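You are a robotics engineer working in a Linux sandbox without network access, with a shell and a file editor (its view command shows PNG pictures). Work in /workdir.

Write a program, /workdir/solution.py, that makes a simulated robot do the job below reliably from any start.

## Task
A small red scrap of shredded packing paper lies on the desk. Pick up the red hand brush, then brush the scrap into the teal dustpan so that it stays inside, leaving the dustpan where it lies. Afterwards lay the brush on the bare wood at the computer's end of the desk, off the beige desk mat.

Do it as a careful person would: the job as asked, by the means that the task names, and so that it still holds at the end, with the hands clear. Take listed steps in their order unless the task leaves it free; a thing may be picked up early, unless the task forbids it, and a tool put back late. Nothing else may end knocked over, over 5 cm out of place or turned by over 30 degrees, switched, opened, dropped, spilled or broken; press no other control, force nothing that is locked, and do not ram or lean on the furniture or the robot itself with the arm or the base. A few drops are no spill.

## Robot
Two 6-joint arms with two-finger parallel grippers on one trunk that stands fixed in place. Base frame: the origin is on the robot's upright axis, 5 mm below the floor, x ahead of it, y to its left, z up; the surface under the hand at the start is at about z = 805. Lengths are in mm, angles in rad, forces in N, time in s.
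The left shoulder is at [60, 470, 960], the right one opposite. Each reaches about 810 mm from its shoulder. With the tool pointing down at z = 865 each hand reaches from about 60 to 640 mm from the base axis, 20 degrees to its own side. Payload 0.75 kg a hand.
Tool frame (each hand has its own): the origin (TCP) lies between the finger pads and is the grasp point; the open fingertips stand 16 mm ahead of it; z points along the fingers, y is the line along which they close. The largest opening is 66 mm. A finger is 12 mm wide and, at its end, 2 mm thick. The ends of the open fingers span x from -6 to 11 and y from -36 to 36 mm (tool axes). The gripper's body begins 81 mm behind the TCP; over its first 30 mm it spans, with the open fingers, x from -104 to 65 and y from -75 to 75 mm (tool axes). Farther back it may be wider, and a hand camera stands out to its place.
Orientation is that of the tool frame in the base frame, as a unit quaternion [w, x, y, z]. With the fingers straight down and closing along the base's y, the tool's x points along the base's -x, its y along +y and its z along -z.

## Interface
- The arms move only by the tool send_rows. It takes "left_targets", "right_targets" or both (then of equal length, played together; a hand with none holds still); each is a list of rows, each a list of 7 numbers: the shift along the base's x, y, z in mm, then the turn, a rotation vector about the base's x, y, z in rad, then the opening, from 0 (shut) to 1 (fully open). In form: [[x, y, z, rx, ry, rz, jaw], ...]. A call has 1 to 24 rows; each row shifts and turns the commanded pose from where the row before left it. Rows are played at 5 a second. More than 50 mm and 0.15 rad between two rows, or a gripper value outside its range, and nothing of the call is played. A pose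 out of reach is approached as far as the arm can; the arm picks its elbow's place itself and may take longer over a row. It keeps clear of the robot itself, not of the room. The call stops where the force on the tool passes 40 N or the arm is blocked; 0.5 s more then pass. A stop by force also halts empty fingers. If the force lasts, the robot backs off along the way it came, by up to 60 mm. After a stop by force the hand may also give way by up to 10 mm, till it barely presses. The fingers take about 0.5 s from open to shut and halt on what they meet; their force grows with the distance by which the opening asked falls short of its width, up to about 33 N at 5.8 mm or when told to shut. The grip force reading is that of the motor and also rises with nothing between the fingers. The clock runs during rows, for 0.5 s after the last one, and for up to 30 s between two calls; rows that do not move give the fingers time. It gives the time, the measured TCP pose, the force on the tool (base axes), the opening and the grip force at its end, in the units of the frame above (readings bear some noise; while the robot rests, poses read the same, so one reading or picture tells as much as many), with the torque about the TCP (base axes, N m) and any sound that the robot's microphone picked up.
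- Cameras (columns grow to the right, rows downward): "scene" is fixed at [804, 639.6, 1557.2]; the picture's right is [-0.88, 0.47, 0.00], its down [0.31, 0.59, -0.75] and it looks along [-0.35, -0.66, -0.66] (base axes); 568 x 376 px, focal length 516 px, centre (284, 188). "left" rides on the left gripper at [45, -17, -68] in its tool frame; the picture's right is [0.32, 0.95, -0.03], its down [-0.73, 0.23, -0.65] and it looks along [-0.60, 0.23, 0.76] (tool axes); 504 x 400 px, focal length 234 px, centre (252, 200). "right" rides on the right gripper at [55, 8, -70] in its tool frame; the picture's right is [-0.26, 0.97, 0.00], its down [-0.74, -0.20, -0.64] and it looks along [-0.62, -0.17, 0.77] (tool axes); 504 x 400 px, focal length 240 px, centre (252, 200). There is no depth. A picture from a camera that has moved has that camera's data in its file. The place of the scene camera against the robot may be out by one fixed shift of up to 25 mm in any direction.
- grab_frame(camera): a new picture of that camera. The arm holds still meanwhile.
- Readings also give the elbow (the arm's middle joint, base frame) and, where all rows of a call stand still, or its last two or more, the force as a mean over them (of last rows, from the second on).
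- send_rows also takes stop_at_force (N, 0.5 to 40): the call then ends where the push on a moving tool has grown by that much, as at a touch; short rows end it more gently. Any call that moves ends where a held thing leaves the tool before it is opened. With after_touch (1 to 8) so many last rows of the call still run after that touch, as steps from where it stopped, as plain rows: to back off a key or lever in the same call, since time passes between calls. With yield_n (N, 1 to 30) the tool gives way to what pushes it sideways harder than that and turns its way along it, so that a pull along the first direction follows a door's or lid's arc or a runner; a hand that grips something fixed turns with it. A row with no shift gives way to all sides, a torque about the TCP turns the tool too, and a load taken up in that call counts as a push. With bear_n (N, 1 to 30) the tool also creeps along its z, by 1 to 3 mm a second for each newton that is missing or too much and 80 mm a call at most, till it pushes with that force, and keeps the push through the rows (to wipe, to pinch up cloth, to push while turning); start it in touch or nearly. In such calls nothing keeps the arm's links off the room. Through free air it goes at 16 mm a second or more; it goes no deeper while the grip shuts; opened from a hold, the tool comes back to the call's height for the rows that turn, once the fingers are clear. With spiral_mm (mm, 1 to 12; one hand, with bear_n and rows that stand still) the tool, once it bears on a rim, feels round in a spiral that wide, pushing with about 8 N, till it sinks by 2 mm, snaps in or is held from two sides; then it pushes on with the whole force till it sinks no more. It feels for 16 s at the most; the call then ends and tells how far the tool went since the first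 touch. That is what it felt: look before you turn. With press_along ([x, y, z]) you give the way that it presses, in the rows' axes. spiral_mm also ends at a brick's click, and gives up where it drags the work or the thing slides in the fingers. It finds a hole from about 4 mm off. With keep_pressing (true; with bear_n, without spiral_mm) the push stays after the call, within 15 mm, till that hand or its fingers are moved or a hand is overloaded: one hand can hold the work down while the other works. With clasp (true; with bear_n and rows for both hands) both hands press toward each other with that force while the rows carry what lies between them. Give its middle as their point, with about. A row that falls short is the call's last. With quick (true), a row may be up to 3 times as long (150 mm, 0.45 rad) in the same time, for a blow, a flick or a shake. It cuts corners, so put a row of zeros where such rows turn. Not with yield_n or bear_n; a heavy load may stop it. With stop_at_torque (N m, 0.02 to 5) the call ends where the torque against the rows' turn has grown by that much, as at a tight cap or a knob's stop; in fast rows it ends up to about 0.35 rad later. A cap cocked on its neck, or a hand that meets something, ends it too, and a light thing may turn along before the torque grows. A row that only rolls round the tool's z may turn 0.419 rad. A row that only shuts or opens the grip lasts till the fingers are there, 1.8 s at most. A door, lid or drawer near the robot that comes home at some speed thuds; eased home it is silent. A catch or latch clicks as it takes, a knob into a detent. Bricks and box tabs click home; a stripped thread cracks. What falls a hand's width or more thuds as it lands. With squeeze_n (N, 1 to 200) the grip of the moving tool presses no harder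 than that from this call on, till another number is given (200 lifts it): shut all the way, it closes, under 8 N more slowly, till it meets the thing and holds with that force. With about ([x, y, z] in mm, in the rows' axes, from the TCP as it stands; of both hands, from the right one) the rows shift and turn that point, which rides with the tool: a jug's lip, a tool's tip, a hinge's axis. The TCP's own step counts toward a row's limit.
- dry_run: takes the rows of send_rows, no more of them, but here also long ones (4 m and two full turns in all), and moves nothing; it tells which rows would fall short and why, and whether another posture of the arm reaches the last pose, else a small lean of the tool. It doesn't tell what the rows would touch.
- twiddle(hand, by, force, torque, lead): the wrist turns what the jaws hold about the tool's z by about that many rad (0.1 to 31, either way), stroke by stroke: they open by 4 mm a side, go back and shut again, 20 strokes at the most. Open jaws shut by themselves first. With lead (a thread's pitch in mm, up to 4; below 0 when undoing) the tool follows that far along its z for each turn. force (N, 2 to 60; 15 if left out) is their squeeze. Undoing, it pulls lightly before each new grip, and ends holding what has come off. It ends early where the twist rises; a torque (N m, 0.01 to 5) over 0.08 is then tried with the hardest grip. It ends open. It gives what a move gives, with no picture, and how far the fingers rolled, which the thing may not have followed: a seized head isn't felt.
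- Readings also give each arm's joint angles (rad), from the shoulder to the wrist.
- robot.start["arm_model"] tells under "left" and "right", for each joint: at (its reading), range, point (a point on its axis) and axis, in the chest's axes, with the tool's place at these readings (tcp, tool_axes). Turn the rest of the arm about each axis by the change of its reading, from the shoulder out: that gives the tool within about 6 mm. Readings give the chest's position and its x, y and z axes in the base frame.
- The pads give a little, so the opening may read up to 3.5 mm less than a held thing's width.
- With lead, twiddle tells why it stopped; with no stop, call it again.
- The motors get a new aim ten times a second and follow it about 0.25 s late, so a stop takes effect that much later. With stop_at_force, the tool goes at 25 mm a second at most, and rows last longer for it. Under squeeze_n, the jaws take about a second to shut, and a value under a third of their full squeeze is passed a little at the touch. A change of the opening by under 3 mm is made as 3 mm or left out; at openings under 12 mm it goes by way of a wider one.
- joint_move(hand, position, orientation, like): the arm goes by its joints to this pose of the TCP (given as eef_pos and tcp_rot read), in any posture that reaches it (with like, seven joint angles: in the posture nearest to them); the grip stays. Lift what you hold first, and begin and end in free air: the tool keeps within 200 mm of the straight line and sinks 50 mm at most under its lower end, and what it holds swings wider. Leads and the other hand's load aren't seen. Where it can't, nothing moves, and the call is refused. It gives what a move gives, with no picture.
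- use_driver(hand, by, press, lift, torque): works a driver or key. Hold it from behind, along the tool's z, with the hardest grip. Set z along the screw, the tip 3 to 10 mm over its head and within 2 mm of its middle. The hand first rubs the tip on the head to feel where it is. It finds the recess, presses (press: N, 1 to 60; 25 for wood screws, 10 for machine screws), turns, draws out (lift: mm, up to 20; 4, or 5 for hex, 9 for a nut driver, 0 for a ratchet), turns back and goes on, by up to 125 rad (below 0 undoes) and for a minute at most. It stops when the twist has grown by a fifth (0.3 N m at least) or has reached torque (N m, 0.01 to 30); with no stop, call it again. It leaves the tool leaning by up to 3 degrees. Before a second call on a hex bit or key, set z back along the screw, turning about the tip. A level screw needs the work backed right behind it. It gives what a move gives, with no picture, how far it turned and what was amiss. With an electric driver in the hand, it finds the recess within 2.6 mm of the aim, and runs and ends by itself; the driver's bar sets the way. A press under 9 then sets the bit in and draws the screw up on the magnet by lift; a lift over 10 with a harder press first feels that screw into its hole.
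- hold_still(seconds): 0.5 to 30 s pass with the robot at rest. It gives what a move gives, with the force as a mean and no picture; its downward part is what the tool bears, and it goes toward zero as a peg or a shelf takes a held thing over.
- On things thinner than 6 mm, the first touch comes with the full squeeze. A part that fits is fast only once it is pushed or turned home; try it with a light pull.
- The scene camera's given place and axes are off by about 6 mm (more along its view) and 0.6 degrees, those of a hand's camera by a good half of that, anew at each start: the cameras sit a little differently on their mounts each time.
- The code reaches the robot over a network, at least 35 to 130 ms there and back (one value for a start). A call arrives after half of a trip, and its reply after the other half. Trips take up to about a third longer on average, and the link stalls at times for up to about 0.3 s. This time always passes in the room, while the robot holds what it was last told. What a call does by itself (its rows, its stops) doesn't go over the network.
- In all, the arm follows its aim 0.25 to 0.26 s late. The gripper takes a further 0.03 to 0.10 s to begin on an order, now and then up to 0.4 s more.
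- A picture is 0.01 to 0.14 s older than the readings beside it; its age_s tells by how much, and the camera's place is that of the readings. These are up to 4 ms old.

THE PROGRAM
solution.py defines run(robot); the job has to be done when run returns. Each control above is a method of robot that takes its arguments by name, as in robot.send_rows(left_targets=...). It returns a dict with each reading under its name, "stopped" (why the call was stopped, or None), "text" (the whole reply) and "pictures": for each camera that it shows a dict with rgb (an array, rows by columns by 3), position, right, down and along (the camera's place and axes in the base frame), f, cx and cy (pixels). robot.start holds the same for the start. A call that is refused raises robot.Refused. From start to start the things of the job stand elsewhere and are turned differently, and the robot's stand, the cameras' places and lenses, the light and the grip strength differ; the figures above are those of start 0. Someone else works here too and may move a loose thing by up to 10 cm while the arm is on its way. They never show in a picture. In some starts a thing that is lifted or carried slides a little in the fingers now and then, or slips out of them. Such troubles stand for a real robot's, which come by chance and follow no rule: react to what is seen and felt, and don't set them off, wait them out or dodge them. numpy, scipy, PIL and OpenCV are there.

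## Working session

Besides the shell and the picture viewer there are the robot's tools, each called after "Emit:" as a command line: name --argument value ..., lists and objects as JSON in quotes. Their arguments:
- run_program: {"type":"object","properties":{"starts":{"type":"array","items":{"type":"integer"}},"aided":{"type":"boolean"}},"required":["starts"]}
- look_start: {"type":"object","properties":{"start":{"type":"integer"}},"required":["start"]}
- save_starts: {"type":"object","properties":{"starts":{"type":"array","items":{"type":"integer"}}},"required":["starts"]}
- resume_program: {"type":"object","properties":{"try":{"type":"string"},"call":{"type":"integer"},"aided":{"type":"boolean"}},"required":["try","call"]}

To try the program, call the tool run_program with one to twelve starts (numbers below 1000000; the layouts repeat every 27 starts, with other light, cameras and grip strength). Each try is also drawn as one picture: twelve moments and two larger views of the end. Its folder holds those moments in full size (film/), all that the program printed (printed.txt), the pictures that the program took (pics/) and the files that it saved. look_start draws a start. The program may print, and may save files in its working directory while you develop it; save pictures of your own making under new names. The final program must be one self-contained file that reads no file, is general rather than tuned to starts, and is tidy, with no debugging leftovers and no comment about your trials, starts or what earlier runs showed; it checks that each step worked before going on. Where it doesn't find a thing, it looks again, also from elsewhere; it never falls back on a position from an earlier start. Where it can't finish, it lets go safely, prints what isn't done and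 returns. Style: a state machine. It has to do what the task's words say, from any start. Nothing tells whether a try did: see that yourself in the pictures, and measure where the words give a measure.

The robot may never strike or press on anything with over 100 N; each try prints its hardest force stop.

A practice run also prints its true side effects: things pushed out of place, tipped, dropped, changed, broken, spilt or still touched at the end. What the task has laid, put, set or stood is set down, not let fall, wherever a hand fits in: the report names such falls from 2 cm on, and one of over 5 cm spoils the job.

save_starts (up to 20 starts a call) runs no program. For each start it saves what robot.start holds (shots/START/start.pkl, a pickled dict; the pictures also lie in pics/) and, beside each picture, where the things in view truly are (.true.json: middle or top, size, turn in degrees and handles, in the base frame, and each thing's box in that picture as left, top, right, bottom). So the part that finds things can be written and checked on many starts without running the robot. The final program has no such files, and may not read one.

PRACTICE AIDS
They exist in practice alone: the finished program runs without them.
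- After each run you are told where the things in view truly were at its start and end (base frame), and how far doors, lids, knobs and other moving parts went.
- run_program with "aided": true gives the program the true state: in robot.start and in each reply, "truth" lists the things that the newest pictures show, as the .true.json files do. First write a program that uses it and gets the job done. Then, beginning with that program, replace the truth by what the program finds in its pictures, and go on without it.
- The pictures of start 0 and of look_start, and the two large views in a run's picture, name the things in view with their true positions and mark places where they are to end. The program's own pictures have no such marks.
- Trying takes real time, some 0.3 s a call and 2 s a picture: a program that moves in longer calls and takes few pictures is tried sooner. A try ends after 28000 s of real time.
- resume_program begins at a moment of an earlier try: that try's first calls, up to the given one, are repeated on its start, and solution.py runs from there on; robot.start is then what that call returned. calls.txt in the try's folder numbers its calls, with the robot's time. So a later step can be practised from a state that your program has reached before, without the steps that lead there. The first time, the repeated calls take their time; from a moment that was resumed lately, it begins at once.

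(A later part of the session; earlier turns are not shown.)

View /workdir/dev/m.png

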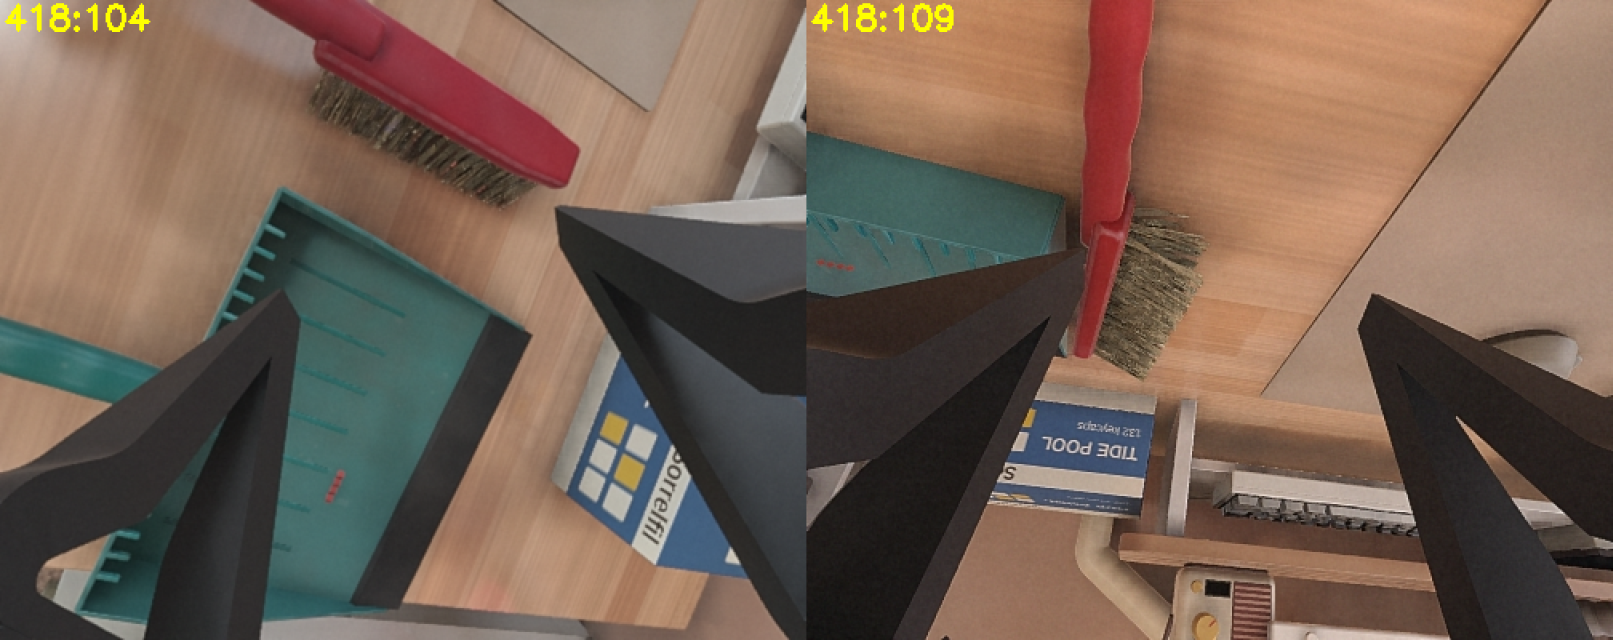

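```bash
cd /workdir; wc -l src/*.py; cat src/00_head.py src/10_arm.py
```

```text
   89 src/00_head.py
  114 src/10_arm.py
  160 src/20_view.py
  346 src/30_world.py
  454 src/40_plan.py
  495 src/50_job.py
 1658 total
"""Brush a scrap of paper into a dustpan, then lay the brush on the bare wood.

The left hand works the brush and the right hand carries the camera that watches it.
Held by the end of its handle, the brush hinges between the finger pads, so its front
bristles stay on the desk under their own weight. Every picture of the dustpan and the
brush also refines the calibration of the arms and cameras. Lengths are in mm; angles
are in rad, except for those of the brush and of the plans, which are in degrees.
"""
import heapq
import itertools
from dataclasses import dataclass

import cv2
import numpy as np
from scipy import ndimage
from scipy.spatial.transform import Rotation


class Trouble(Exception):
    """A step did not work."""


# ---------------------------------------------------------------- geometry

DOWN = np.diag([-1.0, 1.0, -1.0])


def frame(rotation, position):
    out = np.tile(np.eye(4), (*np.shape(rotation)[:-2], 1, 1))
    out[..., :3, :3], out[..., :3, 3] = rotation, position
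    return out


def nudge(step):
    """The frame of a shift and a rotation vector."""
    return frame(cv2.Rodrigues(np.array(step[3:], float))[0], step[:3])


def turn_of(rotation):
    return Rotation.from_matrix(rotation).as_rotvec()


def difference(goal, start):
    """The shift and turn, in base axes, that lead from one frame to another."""
    return np.r_[goal[:3, 3] - start[:3, 3], turn_of(goal[:3, :3] @ start[:3, :3].T)]


def advance(start, step):
    return frame(nudge(step)[:3, :3] @ start[:3, :3], start[:3, 3] + step[:3])


def raised(pose, height):
    return frame(pose[:3, :3], pose[:3, 3] + [0, 0, height])


def apply(pose, points):
    return np.asarray(points) @ np.swapaxes(pose[..., :3, :3], -1, -2) + (pose[:3, 3] if pose.ndim == 2 else pose[:, None, :3, 3])


def spin(degrees, axis, toward):
    """Rotations that turn one axis toward another."""
    out = np.tile(np.eye(3), (*np.shape(degrees), 1, 1))
    cosine, sine = np.cos(np.radians(degrees)), np.sin(np.radians(degrees))
    out[..., axis, axis] = out[..., toward, toward] = cosine
    out[..., toward, axis], out[..., axis, toward] = sine, -sine
    return out


def attitude(heading, pitch=0.0, lean=0.0):
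    """Rotations by a heading, then a lean about that heading, then a nose-down pitch."""
    return spin(heading, 0, 1) @ spin(lean, 1, 2) @ spin(pitch, 2, 0)


def direction(degrees):
    return np.stack([np.cos(np.radians(degrees)), np.sin(np.radians(degrees))], -1)


def bearing(vector):
    return np.degrees(np.arctan2(vector[1], vector[0]))


def wrap(degrees):
    return (degrees + 180) % 360 - 180


def length(vectors):
    return np.linalg.norm(vectors, axis=-1)


# ---------------------------------------------------------------- arms

class Arm:
    """One arm's kinematics and its motion, with an allowance for the joints' friction and give."""

    JOINTS = [0, 1, 3, 4, 5, 6]
    PLAY = np.array([0.003, 0.021, 0.009, 0.006, 0.007, 0.003])
    GIVE = np.array([0, 5, 3, 16, 0, 0]) * 1e-5     # for each mm of lever that the hand's weight has
    WRIST = 200.0   # from the TCP
    SPAN = 606      # from shoulder to wrist, with a straight elbow
    REACH = 578     # a straighter arm reads its friction as a collision

    def __init__(self, robot, hand):
        self.robot, self.hand = robot, hand
        model = robot.start["arm_model"][hand]
        chest = np.array(robot.start["chest position"])
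        self.zero = np.array(model["at"])[self.JOINTS]
        self.limits = np.array(model["range"])[self.JOINTS]
        self.points = np.array(model["point"])[self.JOINTS] + chest
        axes = np.array(model["axis"])[self.JOINTS]
        self.axes = axes / length(axes)[:, None]
        tool_axes = Rotation.from_matrix(np.array(model["tool_axes"]).T).as_matrix()
        self.tool = frame(tool_axes, model["tcp"] + chest)
        self.shoulder = self.points[1]
        self.trend = np.zeros(6)
        self.jaw = 1.0
        self.read(robot.start)
        self.home, self.aim = self.measured, self.joints
        self.command = self.forward(self.joints - self.sag(self.joints))

    def read(self, reply):
        w, x, y, z = reply[self.hand + "_tcp_rot"]
        rotation = Rotation.from_quat([x, y, z, w]).as_matrix()
        self.measured = frame(rotation, reply[self.hand + "_eef_pos"])
        angles = np.array(reply[self.hand + "_joint angles"])[self.JOINTS]
        self.joints = self.inverse(self.measured, angles)[0]
        self.width = reply[self.hand + "_grip_width"]

    def links(self, joints):
        poses = [np.eye(4)]
        for axis, point, angle in zip(self.axes, self.points, joints - self.zero):
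            rotation = cv2.Rodrigues(axis * angle)[0]
            poses.append(poses[-1] @ frame(rotation, point - rotation @ point))
        return poses

    def forward(self, joints):
        return self.links(joints)[-1] @ self.tool

    def slope(self, links, point):
        """How a point of the tool shifts and turns with each joint."""
        axes = np.array([link[:3, :3] @ axis for link, axis in zip(links, self.axes)])
        pivots = np.array([apply(link, pivot) for link, pivot in zip(links, self.points)])
        return np.hstack([np.cross(axes, point - pivots), axes])

    def sag(self, joints):
        links = self.links(joints)
        return -self.GIVE * self.slope(links, apply(links[-1] @ self.tool, [0, 0, -self.WRIST / 2]))[:, 2]

    def inverse(self, goal, joints):
        """The joint angles near the given ones that reach a pose, and the remaining error."""
        weight = np.repeat([1.0, self.WRIST], 3)
        for _ in range(60):
            links = self.links(joints)
            pose = links[-1] @ self.tool
            error = difference(goal, pose) * weight
            if length(error) < 0.01:
                break
            slope = self.slope(links, pose[:3, 3]) * weight
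            step = np.linalg.solve(slope @ slope.T + 4 * np.eye(6), slope @ error)
            joints = np.clip(joints + step / max(1, np.abs(step).max() / 0.3), *self.limits.T)
        return joints, length(error)

    def rooms(self, tcp, along):
        """How far tools with these places and z axes are from a stretched arm, a folded arm and a straight wrist."""
        wrist = tcp - self.WRIST * along - self.shoulder
        stretch, level = length(wrist), length(wrist[..., :2])
        forearm = np.arctan2(wrist[..., 2], level) - np.arccos(np.minimum(stretch / self.SPAN, 1))
        straight = (wrist[..., :2] * along[..., :2]).sum(-1) / level * np.cos(forearm) + along[..., 2] * np.sin(forearm)
        return self.REACH - stretch, (level - 170) / 2, np.degrees(np.arccos(np.clip(straight, -1, 1))) - 14

    def within_reach(self, pose):
        """A pose, drawn toward the shoulder if it would overstretch the arm."""
        wrist = apply(pose, [0, 0, -self.WRIST]) - self.shoulder
        return frame(pose[:3, :3], pose[:3, 3] + wrist * min((self.REACH + 7) / length(wrist) - 1, 0))

    def send(self, rows, quick=False):
        for first in range(0, len(rows), 24):
            batch = [[*map(float, row), self.jaw] for row in rows[first:first + 24]]
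            reply = self.robot.send_rows(**{self.hand + "_targets": batch}, quick=quick)
            self.read(reply)
            trouble = reply["stopped"] or next((key for key in reply if "out of reach" in key), None)
            if trouble:
                self.command, self.aim = self.measured, self.joints
                raise Trouble(trouble)

    def follow(self, path, quick=False):
        """Run through joint angles. Where the joints come to rest tells where the robot holds its commanded pose to be."""
        rows = []
        for joints in path:
            self.trend = np.clip(self.trend + (joints - self.aim) / 0.001, -1, 1)
            command = self.forward(joints + self.PLAY * self.trend - self.sag(joints))
            step = difference(command, self.command)
            parts = int(max(length(step[:3]) / 49, length(step[3:]) / 0.149) / (3 if quick else 1)) + 1
            rows += [step / parts] * parts
            self.command, self.aim = command, joints
        self.send(rows, quick)
        miss = np.clip(self.joints - self.aim, -0.04, 0.04)
        self.command = advance(self.command, 0.35 * difference(self.forward(self.aim + miss), self.forward(self.aim)))

    def set_jaw(self, opening):
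        self.jaw = float(opening)
        self.send(np.zeros((3, 6)))
```

```bash
cd /workdir; cat src/50_job.py
```

```text
# ---------------------------------------------------------------- the job

@dataclass
class Grip:
    place: tuple    # of the TCP in the brush's frame
    tilt: float     # of the tool
    widths: tuple   # between which the opening lies when the grip holds


class Job:
    """The state machine. Each state is a method that returns the next one."""

    HEAD = Grip((-105, 0, 55), 10, (30, 40))
    HANDLE = Grip((-252, 0, 67), 25, (16, 26))
    ROUND = [(130, 0), (-70, 0), (-40, -170), (-40, 170), (150, -190), (150, 190), (330, -130), (330, 130)]

    def __init__(self, robot):
        self.robot = robot
        self.arms = {hand: Arm(robot, hand) for hand in ("left", "right")}
        self.left = self.arms["left"]
        self.world = World(self.arms)
        self.planner = Planner(self.world)
        self.views = [View(hand, robot.start["pictures"][hand], self.arms) for hand in self.arms]
        self.mounts = {view.hand: view.mount for view in self.views}
        self.scrap = self.stroke = self.legs = self.planned_for = None
        self.recent = []    # the views since the brush last moved
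        self.lifted = self.swept = self.laid = False
        self.strokes_left, self.troubles_left = 25, 8
        for view in self.views:
            self.world.learn(view)

    # -- moving

    def tool(self, hand):
        return self.world.tool(hand, self.arms[hand].aim)

    def joint_path(self, hand, poses, speed=35):
        """The joint angles, row by row, that lead a tool through poses, or None where they are out of reach."""
        arm, offset = self.arms[hand], self.world[hand]
        pose, joints, path = self.tool(hand), arm.aim + offset, []
        for goal in poses:
            for part in between(np.zeros(6), difference(goal, pose), [speed] * 3 + [max(speed / 400, 0.12)] * 3)[1:]:
                joints, miss = arm.inverse(arm.within_reach(advance(pose, part)), joints)
                if miss > 3:
                    return None
                path.append(joints - offset)
            pose = goal
        return path

    def move(self, hand, poses, speed=35):
        path = self.joint_path(hand, poses, speed)
        if not path:
            raise Trouble(f"a pose is out of the {hand} arm's reach")
        self.arms[hand].follow(path, quick=speed > 48)

    def settle(self, hand, pose, speed=20):
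        """Bring a tool closely to a pose."""
        for _ in range(4):
            self.move(hand, [pose], speed)
            if length(difference(pose, self.world.tool(hand, self.arms[hand].joints))[:3]) < 3:
                break

    def lift_to(self, height):
        """Raise the left tool to at least a height over the desk."""
        tool = self.tool("left")
        self.move("left", [raised(tool, max(self.world.desk + height - tool[2, 3], 0))], 20)

    def holds(self, grip):
        return grip.widths[0] < self.left.width < grip.widths[1]

    def grasp(self, grip):
        """Close the left hand on the standing brush, looking again on the way down."""
        def pose():
            return self.world.pose("brush") @ frame(attitude(0, -grip.tilt) @ DOWN, grip.place)

        for _ in range(4):
            expected = pose()
            self.move("left", [raised(expected, 70)])
            if "brush" not in self.look("left"):
                raise Trouble("the brush is not where it was")
            if length(difference(pose(), expected)[:3]) < 12:
                break
        self.laid = False
        self.settle("left", pose())
        self.left.set_jaw(0)
        if not self.holds(grip):
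            raise Trouble("the fingers missed the brush")

    def release(self):
        if self.world.held:
            self.world.reset("brush", [*self.stance()[:3], 0])
            self.world.held = False
        self.left.set_jaw(1)
        self.world.loosen("brush", [8, 8, 3, 1])
        self.lift_to(135)

    def stance(self):
        pose = self.world.held_brush(self.left.aim) if self.world.held else self.world.pose("brush")
        heading, lean, pitch = Rotation.from_matrix(pose[:3, :3]).as_euler("ZXY", degrees=True)
        return np.r_[pose[:2, 3], heading, pitch, lean]

    def drag(self, stances, speed=35):
        step = np.array([60, 60, 12, 12, 12]) * max(speed / 48, 1)
        legs = [between(start, end, step)[1:] for start, end in zip([self.stance(), *stances], stances)]
        self.recent = []
        self.move("left", [self.planner.hand(stance) for stance in np.vstack(legs)], speed)
        if not self.holds(self.HANDLE):
            raise Trouble("the brush has slipped")

    def travel(self, goal, *further):
        """Drag the brush to a stance, and on through further ones, while the right hand keeps out of its way."""
        if self.planner.trapped(self.stance(), goal):
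            self.leave_pan()
        path = [*self.planner.transfer(self.stance(), goal, self.scrap), *further]
        self.watch(self.scrap.place, path)
        self.drag(path)

    def steadied_drag(self, touch, stances, speed):
        """Drag the brush while the right fingertips stand on the dustpan's floor and keep it where it lies."""
        try:
            self.move("right", [raised(touch, 170), raised(touch, 30)])
            self.settle("right", raised(touch, 12))
            self.move("right", [raised(touch, -12)], 8)
            self.drag(stances, speed)
        finally:
            self.move("right", [raised(touch, 200)])

    def leave_pan(self):
        """Draw the brush out over the side wall."""
        stances = self.planner.over_wall(self.scrap)
        self.travel(stances[0])
        self.steadied_drag(self.planner.steadying(self.scrap, stances)[1], stances[1:], 20)
        self.confirm("pan")

    def swing_on_heel(self):
        """Press the handle down, which lifts the tip, and swing the tip off whatever lies under it."""
        now = self.stance()
        heel = now[:2] - 150 * direction(now[2])
        swung = min((np.r_[heel + 150 * direction(now[2] + turn), now[2] + turn, 0, 0] for turn in (22, -22)),
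                    key=lambda stance: self.planner.risk(stance[:2], stance[2:]))
        self.drag([np.r_[now[:3], -2.5, 0], np.r_[swung[:3], -2.5, 0], np.r_[swung[:3], 5, 0]], 15)

    def stand_brush(self, stance):
        """Ease the brush down onto all its bristles and let go."""
        self.drag([np.r_[stance[:3], -1.5, 0]] * 2, 6)
        self.settle("left", self.planner.hand(np.r_[stance[:3], 0, 0]), 6)
        self.release()

    # -- looking

    def look(self, hand):
        """Take a picture and learn from it. Gives the things that it shows."""
        view = View(hand, self.robot.grab_frame(camera=hand)["pictures"][hand], self.arms)
        self.world.learn(view)
        self.recent.append(view)
        self.views.append(view)
        del self.views[6:-10]
        return view.things

    def look_at(self, hand, place, heading, height=235):
        """Look at a place of the desk, as steeply as the arm's reach allows."""
        rotations = attitude(heading, np.arange(10, -40, -2)) @ DOWN
        poses = aimed(rotations, self.mounts[hand], np.r_[place[:2], self.world.desk], height)
        reach = self.arms[hand].rooms(poses[:, :3, 3], poses[:, :3, 2])[0]
        self.move(hand, [poses[np.minimum(reach, 25).argmax()]])
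        return self.look(hand)

    def locate(self, hand, thing):
        """Look over that hand's side of the desk until a thing has been found."""
        side = 1 if hand == "left" else -1
        for ahead, aside, heading in ((460, 130, 0), (420, 220, 10), (520, 170, 20), (400, 120, 30)):
            if thing not in self.world.known:
                self.look_at(hand, [ahead, side * aside], -side * heading, 270)
        if thing not in self.world.known:
            raise Trouble(f"the {thing} is not in sight")

    def watch(self, place, stances=(), shunned=()):
        """Bring the right camera to where it sees a place and is out of the way of the brush's next stances."""
        tools = [self.tool("left"), *map(self.planner.hand, stances)]
        stance = stances[-1] if len(stances) else self.stance()
        for pose in self.planner.viewpoints(place, self.mounts["right"], stance, tools, shunned):
            if np.allclose(pose, self.tool("right")):
                return
            if self.joint_path("right", [pose]):
                self.move("right", [pose])
                return
        raise Trouble("the right arm reaches no viewpoint")

    def glance(self, place):
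        """Look at a place from where no picture has been taken since the brush last moved."""
        self.watch(place, shunned=[self.world.camera(view)[:3, 3] for view in self.recent])
        self.look("right")

    def confirm(self, thing):
        """Make sure that a picture has shown a thing since the brush last moved."""
        spot = {"brush": [-60, 0, 0], "pan": [120, 0, 0]}[thing]
        for tries_left in reversed(range(5)):
            if any(thing in view.things for view in self.recent):
                return
            if tries_left:
                self.glance(apply(self.world.pose(thing), spot)[:2])
        raise Trouble(f"the {thing} is not where it should be")

    def signs(self, speck):
        """How many things speak for a speck being the scrap: its looks, its place and a second line of sight."""
        expected = self.scrap and length(between(*self.suspects()[:2], 10) - speck.place).min() < 45
        twice = any(length(other.place - speck.place) < 12 and length(other.lens - speck.lens) > 40
                    for view in self.recent for other in view.specks)
        return sum(map(bool, (speck.plain, expected, twice)))

    def sighting(self):
        """The best sure sight of the scrap since the brush last moved, or None."""
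        def merit(speck):
            return (2 * self.signs(speck) + 4 * speck.plain + 3 * speck.contrast - abs(length(speck.half) - 12) / 2
                    - length(speck.lens[:2] - speck.place) / 150)

        return max((speck for view in self.recent for speck in view.specks if self.signs(speck) > 1), key=merit, default=None)

    def spot_scrap(self, places):
        """Look at places until the scrap has surely been seen, and again at doubtful specks. Gives it, or None."""
        for place in places:
            if self.sighting():
                break
            self.glance(place)
            doubtful = [speck for speck in self.recent[-1].specks if self.signs(speck)]
            if doubtful and not self.sighting():
                self.glance(max(doubtful, key=lambda speck: speck.contrast).place)
        return self.sighting()

    def search_scrap(self):
        """Look at all that looked like the scrap, and then all round the dustpan."""
        hints = [speck.place for view in self.recent for speck in view.specks if speck.plain][:2]
        scrap = self.spot_scrap(hints + [place for place in self.world.from_pan(self.ROUND) if self.world.wood_room(place) > -30])
        if not scrap:
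            raise Trouble("the scrap is not in sight")
        return scrap

    def suspects(self):
        """Where the last stroke may have left the scrap."""
        origin = self.stroke.scrap if self.stroke else self.scrap.place
        return np.array([self.scrap.place, origin, (origin + self.scrap.place) / 2, self.scrap.place])

    def expect_scrap(self, stance):
        """Take it that the stroke has brought the scrap along as far as a stance."""
        self.scrap = Scrap(self.stroke.target + (stance - self.stroke.end)[:2], self.scrap.half)

    def left_behind(self):
        """Whether the scrap is seen well away from where the stroke should have brought it."""
        scrap = self.spot_scrap([self.stroke.scrap] if self.world.floor(self.stroke.target) else [])
        if scrap and length(scrap.place - self.scrap.place) > 35:
            self.scrap = scrap
        return self.scrap is scrap

    def note(self, scrap):
        depth, across = self.world.in_pan(scrap.place)
        self.scrap, self.swept = scrap, (68 if self.swept else 76) < depth < 205 and abs(across) < 98

    # -- states

    def survey(self):
        """Find the brush, the dustpan, the borders of the bare wood and the scrap."""
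        world = self.world
        self.locate("left", "brush")
        self.look_at("left", apply(world.pose("brush"), [-140, 0, 0]), -20)
        self.locate("right", "pan")
        middle = world.from_pan([105, 0])
        self.look_at("right", middle + [-130, 60], 45)
        self.look_at("right", middle + [90, 60], 20)
        self.look_at("left", apply(world.pose("brush"), [-60, 0, 0]), -85)
        others = [([-180, 30], 60), ([-100, 0], 20), ([130, 40], 35)]
        while not world.map_desk(self.views):
            if not others:
                raise Trouble("the borders of the bare wood are not in sight")
            offset, heading = others.pop()
            self.look_at("right", middle + offset, heading, 270)
        self.recent = list(self.views)
        for view in self.recent:
            view.specks = world.specks(view)
        self.note(self.search_scrap())
        return self.pick_up

    def pick_up(self):
        """Lift the brush by its head and stand it clear of the dustpan, ready for the working grip."""
        self.grasp(self.HEAD)
        brush, tool = self.world.pose("brush"), self.tool("left")
        shift = -brush[:3, 0] * np.clip(self.world.mat.room(brush[:2, 3]) - 55, 0, 40)
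        goal = advance(tool, np.r_[shift, 0, 0, 0])
        self.move("left", [raised(tool, 30), raised(goal, 30)], 15)
        self.lifted = self.holds(self.HEAD)
        if not self.lifted:
            raise Trouble("the brush has slipped")
        self.settle("left", goal, 8)
        self.world["brush"][:2] += shift[:2]
        self.release()
        return self.take_handle

    def take_handle(self):
        """Take the brush by the end of its handle and tip it onto its front bristles."""
        self.grasp(self.HANDLE)
        tcp = (np.linalg.inv(self.world.pose("brush")) @ self.world.tool("left", self.left.joints))[:3, 3]
        self.world.reset("grip", [tcp[0], 0, tcp[2], 0, 0])
        self.world.held = True
        self.drag([np.r_[self.stance()[:3], 10, 0]], 15)
        return self.find_scrap

    def find_scrap(self):
        """See where the scrap lies now."""
        if not self.spot_scrap(self.suspects()):
            self.look("left")
        self.confirm("pan")
        self.confirm("brush")
        return self.decide if self.sighting() else self.peek

    def peek(self):
        """Raise the handle and look under the brush."""
        steep = np.r_[self.stance()[:3], 28, 0]
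        if self.planner.risk(steep[:2], steep[2:]) > 3:
            return self.uncover
        self.watch(self.scrap.place, [steep])
        self.drag([steep], 20)
        scrap = self.spot_scrap([steep[:2] - 25 * direction(steep[2])] * 2 + [self.world.from_pan([170, 0])])
        return self.decide if scrap else self.uncover

    def uncover(self):
        """Take the brush aside. Look along the last stroke, under the brush, and all round the dustpan."""
        aside = self.planner.aside(self.stance(), self.suspects(), self.tool("right")[:3, 3])
        self.travel(np.r_[aside[:3], 8, 0])
        self.swing_on_heel()
        self.spot_scrap([*self.suspects(), aside[:2], aside[:2]])
        self.search_scrap()
        self.confirm("pan")
        return self.decide

    def decide(self):
        """Judge the last stroke and the grip."""
        self.note(self.sighting())
        if self.stroke and length(self.scrap.place - self.stroke.target) > 25:
            self.planner.failures.append((self.scrap.place, self.stroke))
        self.stroke = None
        self.world.map_desk(self.views)
        self.strokes_left = max(self.strokes_left - 1, 0)
        if self.swept or not self.strokes_left:
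            return self.lay_down
        if (np.abs(self.world["grip"][:3] - self.HANDLE.place) > [16, 8, 12]).any():
            return self.regrip
        return self.approach

    def approach(self):
        """Plan the next stroke and bring the brush to its start."""
        self.stroke = stroke = self.planner.route(self.scrap)[1][0]
        if stroke.risk > 40:
            print("The scrap lies where the brush cannot safely get at it.")
            self.strokes_left = 0
            return self.lay_down
        self.planned_for = self.world.lip()
        self.travel(stroke.start, *self.planner.straightening(stroke.start))
        return self.aim

    def aim(self):
        """Look once more, and go on only if all still lies as planned."""
        scrap = self.spot_scrap([self.scrap.place])
        if scrap and not scrap.plain and length(scrap.place - self.scrap.place) > 7:
            self.glance(scrap.place)
            scrap = self.sighting()
        scrap = scrap if scrap and scrap.plain else self.scrap
        self.confirm("brush")
        shift = np.r_[scrap.place - self.scrap.place, 0, 0, 0]
        self.scrap = scrap
        if length(shift) > 10 or length(self.world.lip() - self.planned_for).max() > 8:
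            self.stroke = None
            return self.find_scrap
        self.legs = self.planner.legs(self.stroke, shift)
        return self.cross_lip if len(self.legs) > 2 else self.sweep

    def cross_lip(self):
        """Push the scrap up the ramp: in one go if the right hand can steady the dustpan, else only while that stays put."""
        *climb, rest = self.legs
        stances, lip = np.vstack(climb), self.world.lip()
        risk, touch = self.planner.steadying(self.scrap, stances)
        if risk < 2:
            self.steadied_drag(touch, stances, 30)
            self.expect_scrap(stances[-1])
        else:
            self.watch(self.stroke.target, stances)
            self.drag(climb[0])
            for leg in climb[1:]:
                self.drag(leg, 30)
                self.expect_scrap(leg[-1])
                self.world.loosen("pan", [4, 4, 1])
                self.look("right")
                if length(self.world.lip() - lip).max() > 7:
                    self.stroke.end = leg[-1]
                    return self.withdraw
        if self.left_behind():
            return self.find_scrap
        self.legs = [rest]
        return self.sweep

    def sweep(self):
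        """Push the scrap to its target."""
        self.watch(self.stroke.target, np.vstack([*self.legs, self.planner.withdrawal(self.stroke)]))
        self.expect_scrap(self.stroke.end)
        for leg in self.legs:
            self.drag(leg, 20 if self.world.floor(self.stroke.target) else 30)
        self.look("right")
        return self.withdraw

    def withdraw(self):
        """Take the brush back off the scrap, unless that is seen to have stayed behind."""
        if not self.left_behind():
            self.drag(self.planner.withdrawal(self.stroke), 20)
        return self.find_scrap

    def regrip(self):
        """Stand the brush, which has slid in the fingers, on open wood."""
        aside = self.planner.aside(self.stance(), self.scrap.place[None], self.tool("right")[:3, 3])
        self.travel(np.r_[aside[:3], 3, 0])
        self.stand_brush(aside)
        return self.take_handle

    def lay_down(self):
        """Stand the brush on the bare wood, once a picture has shown the place to be still clear."""
        rest, lip = self.planner.resting_place(), self.world.lip()
        self.travel(np.r_[rest[:3], 3, 0])
        self.confirm("brush")
        self.confirm("pan")
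        if length(self.world.lip() - lip).max() > 12:
            raise Trouble("the dustpan has moved")
        self.stand_brush(rest)
        return self.inspect

    def inspect(self):
        """With the hands clear, see that the brush is on the wood and the scrap in the dustpan."""
        seen = self.look("left")
        self.lift_to(205)
        if "brush" not in seen | self.look("left"):
            raise Trouble("the brush does not stand where it was laid")
        self.laid = self.world.wood_room(apply(self.world.pose("brush"), SPINE)).min() > 12
        self.note(self.spot_scrap([self.scrap.place] * 3) or self.search_scrap())
        if not (self.laid and (self.swept or not self.strokes_left)):
            raise Trouble("the job does not hold yet")
        return None

    def recover(self):
        """After trouble, go on from what the fingers feel and the cameras show."""
        if self.world.held and self.holds(self.HANDLE):
            self.world.loosen("grip", [6, 1, 4, 1, 2])
            self.lift_to(120)
            return self.find_scrap
        self.let_go()
        if not self.scrap:
            return self.survey
        if "brush" not in self.look("left"):
            self.world.known.discard("brush")
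            self.watch(self.world.pose("brush")[:2, 3])
            self.look("right")
            self.move("right", [self.arms["right"].home])
            self.locate("left", "brush")
        self.watch(self.scrap.place, [self.stance()])
        return self.take_handle if self.lifted else self.pick_up

    def let_go(self):
        """Lower whatever is still in the fingers to the desk, open them and lift the hand clear."""
        if self.left.jaw < 1:
            if self.left.width > 8 and self.world.held:
                self.move("left", [self.planner.hand(np.r_[self.stance()[:3], 0, 0])], 10)
            elif self.left.width > 8:
                self.move("left", [raised(self.tool("left"), self.world.desk + 60 - self.tool("left")[2, 3])], 10)
            self.release()
        self.lift_to(190)

    def after_trouble(self):
        """The state that follows a failed one: recover while there is patience, then wind up."""
        self.troubles_left -= 1
        if self.troubles_left > 0:
            return self.recover
        if self.troubles_left == 0 and self.world.held and self.holds(self.HANDLE):
            return self.lay_down
        return self.let_go if self.troubles_left > -3 else None


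def run(robot):
    job = Job(robot)
    state = job.survey
    while state:
        try:
            state = state()
        except (Trouble, robot.Refused) as trouble:
            print(f"Trouble in {state.__name__}: {trouble}")
            state = job.after_trouble()
    if not job.swept:
        print("Not done: the scrap is not in the dustpan.")
    if not job.laid:
        print("Not done: the brush has not been seen to lie on the bare wood.")
```

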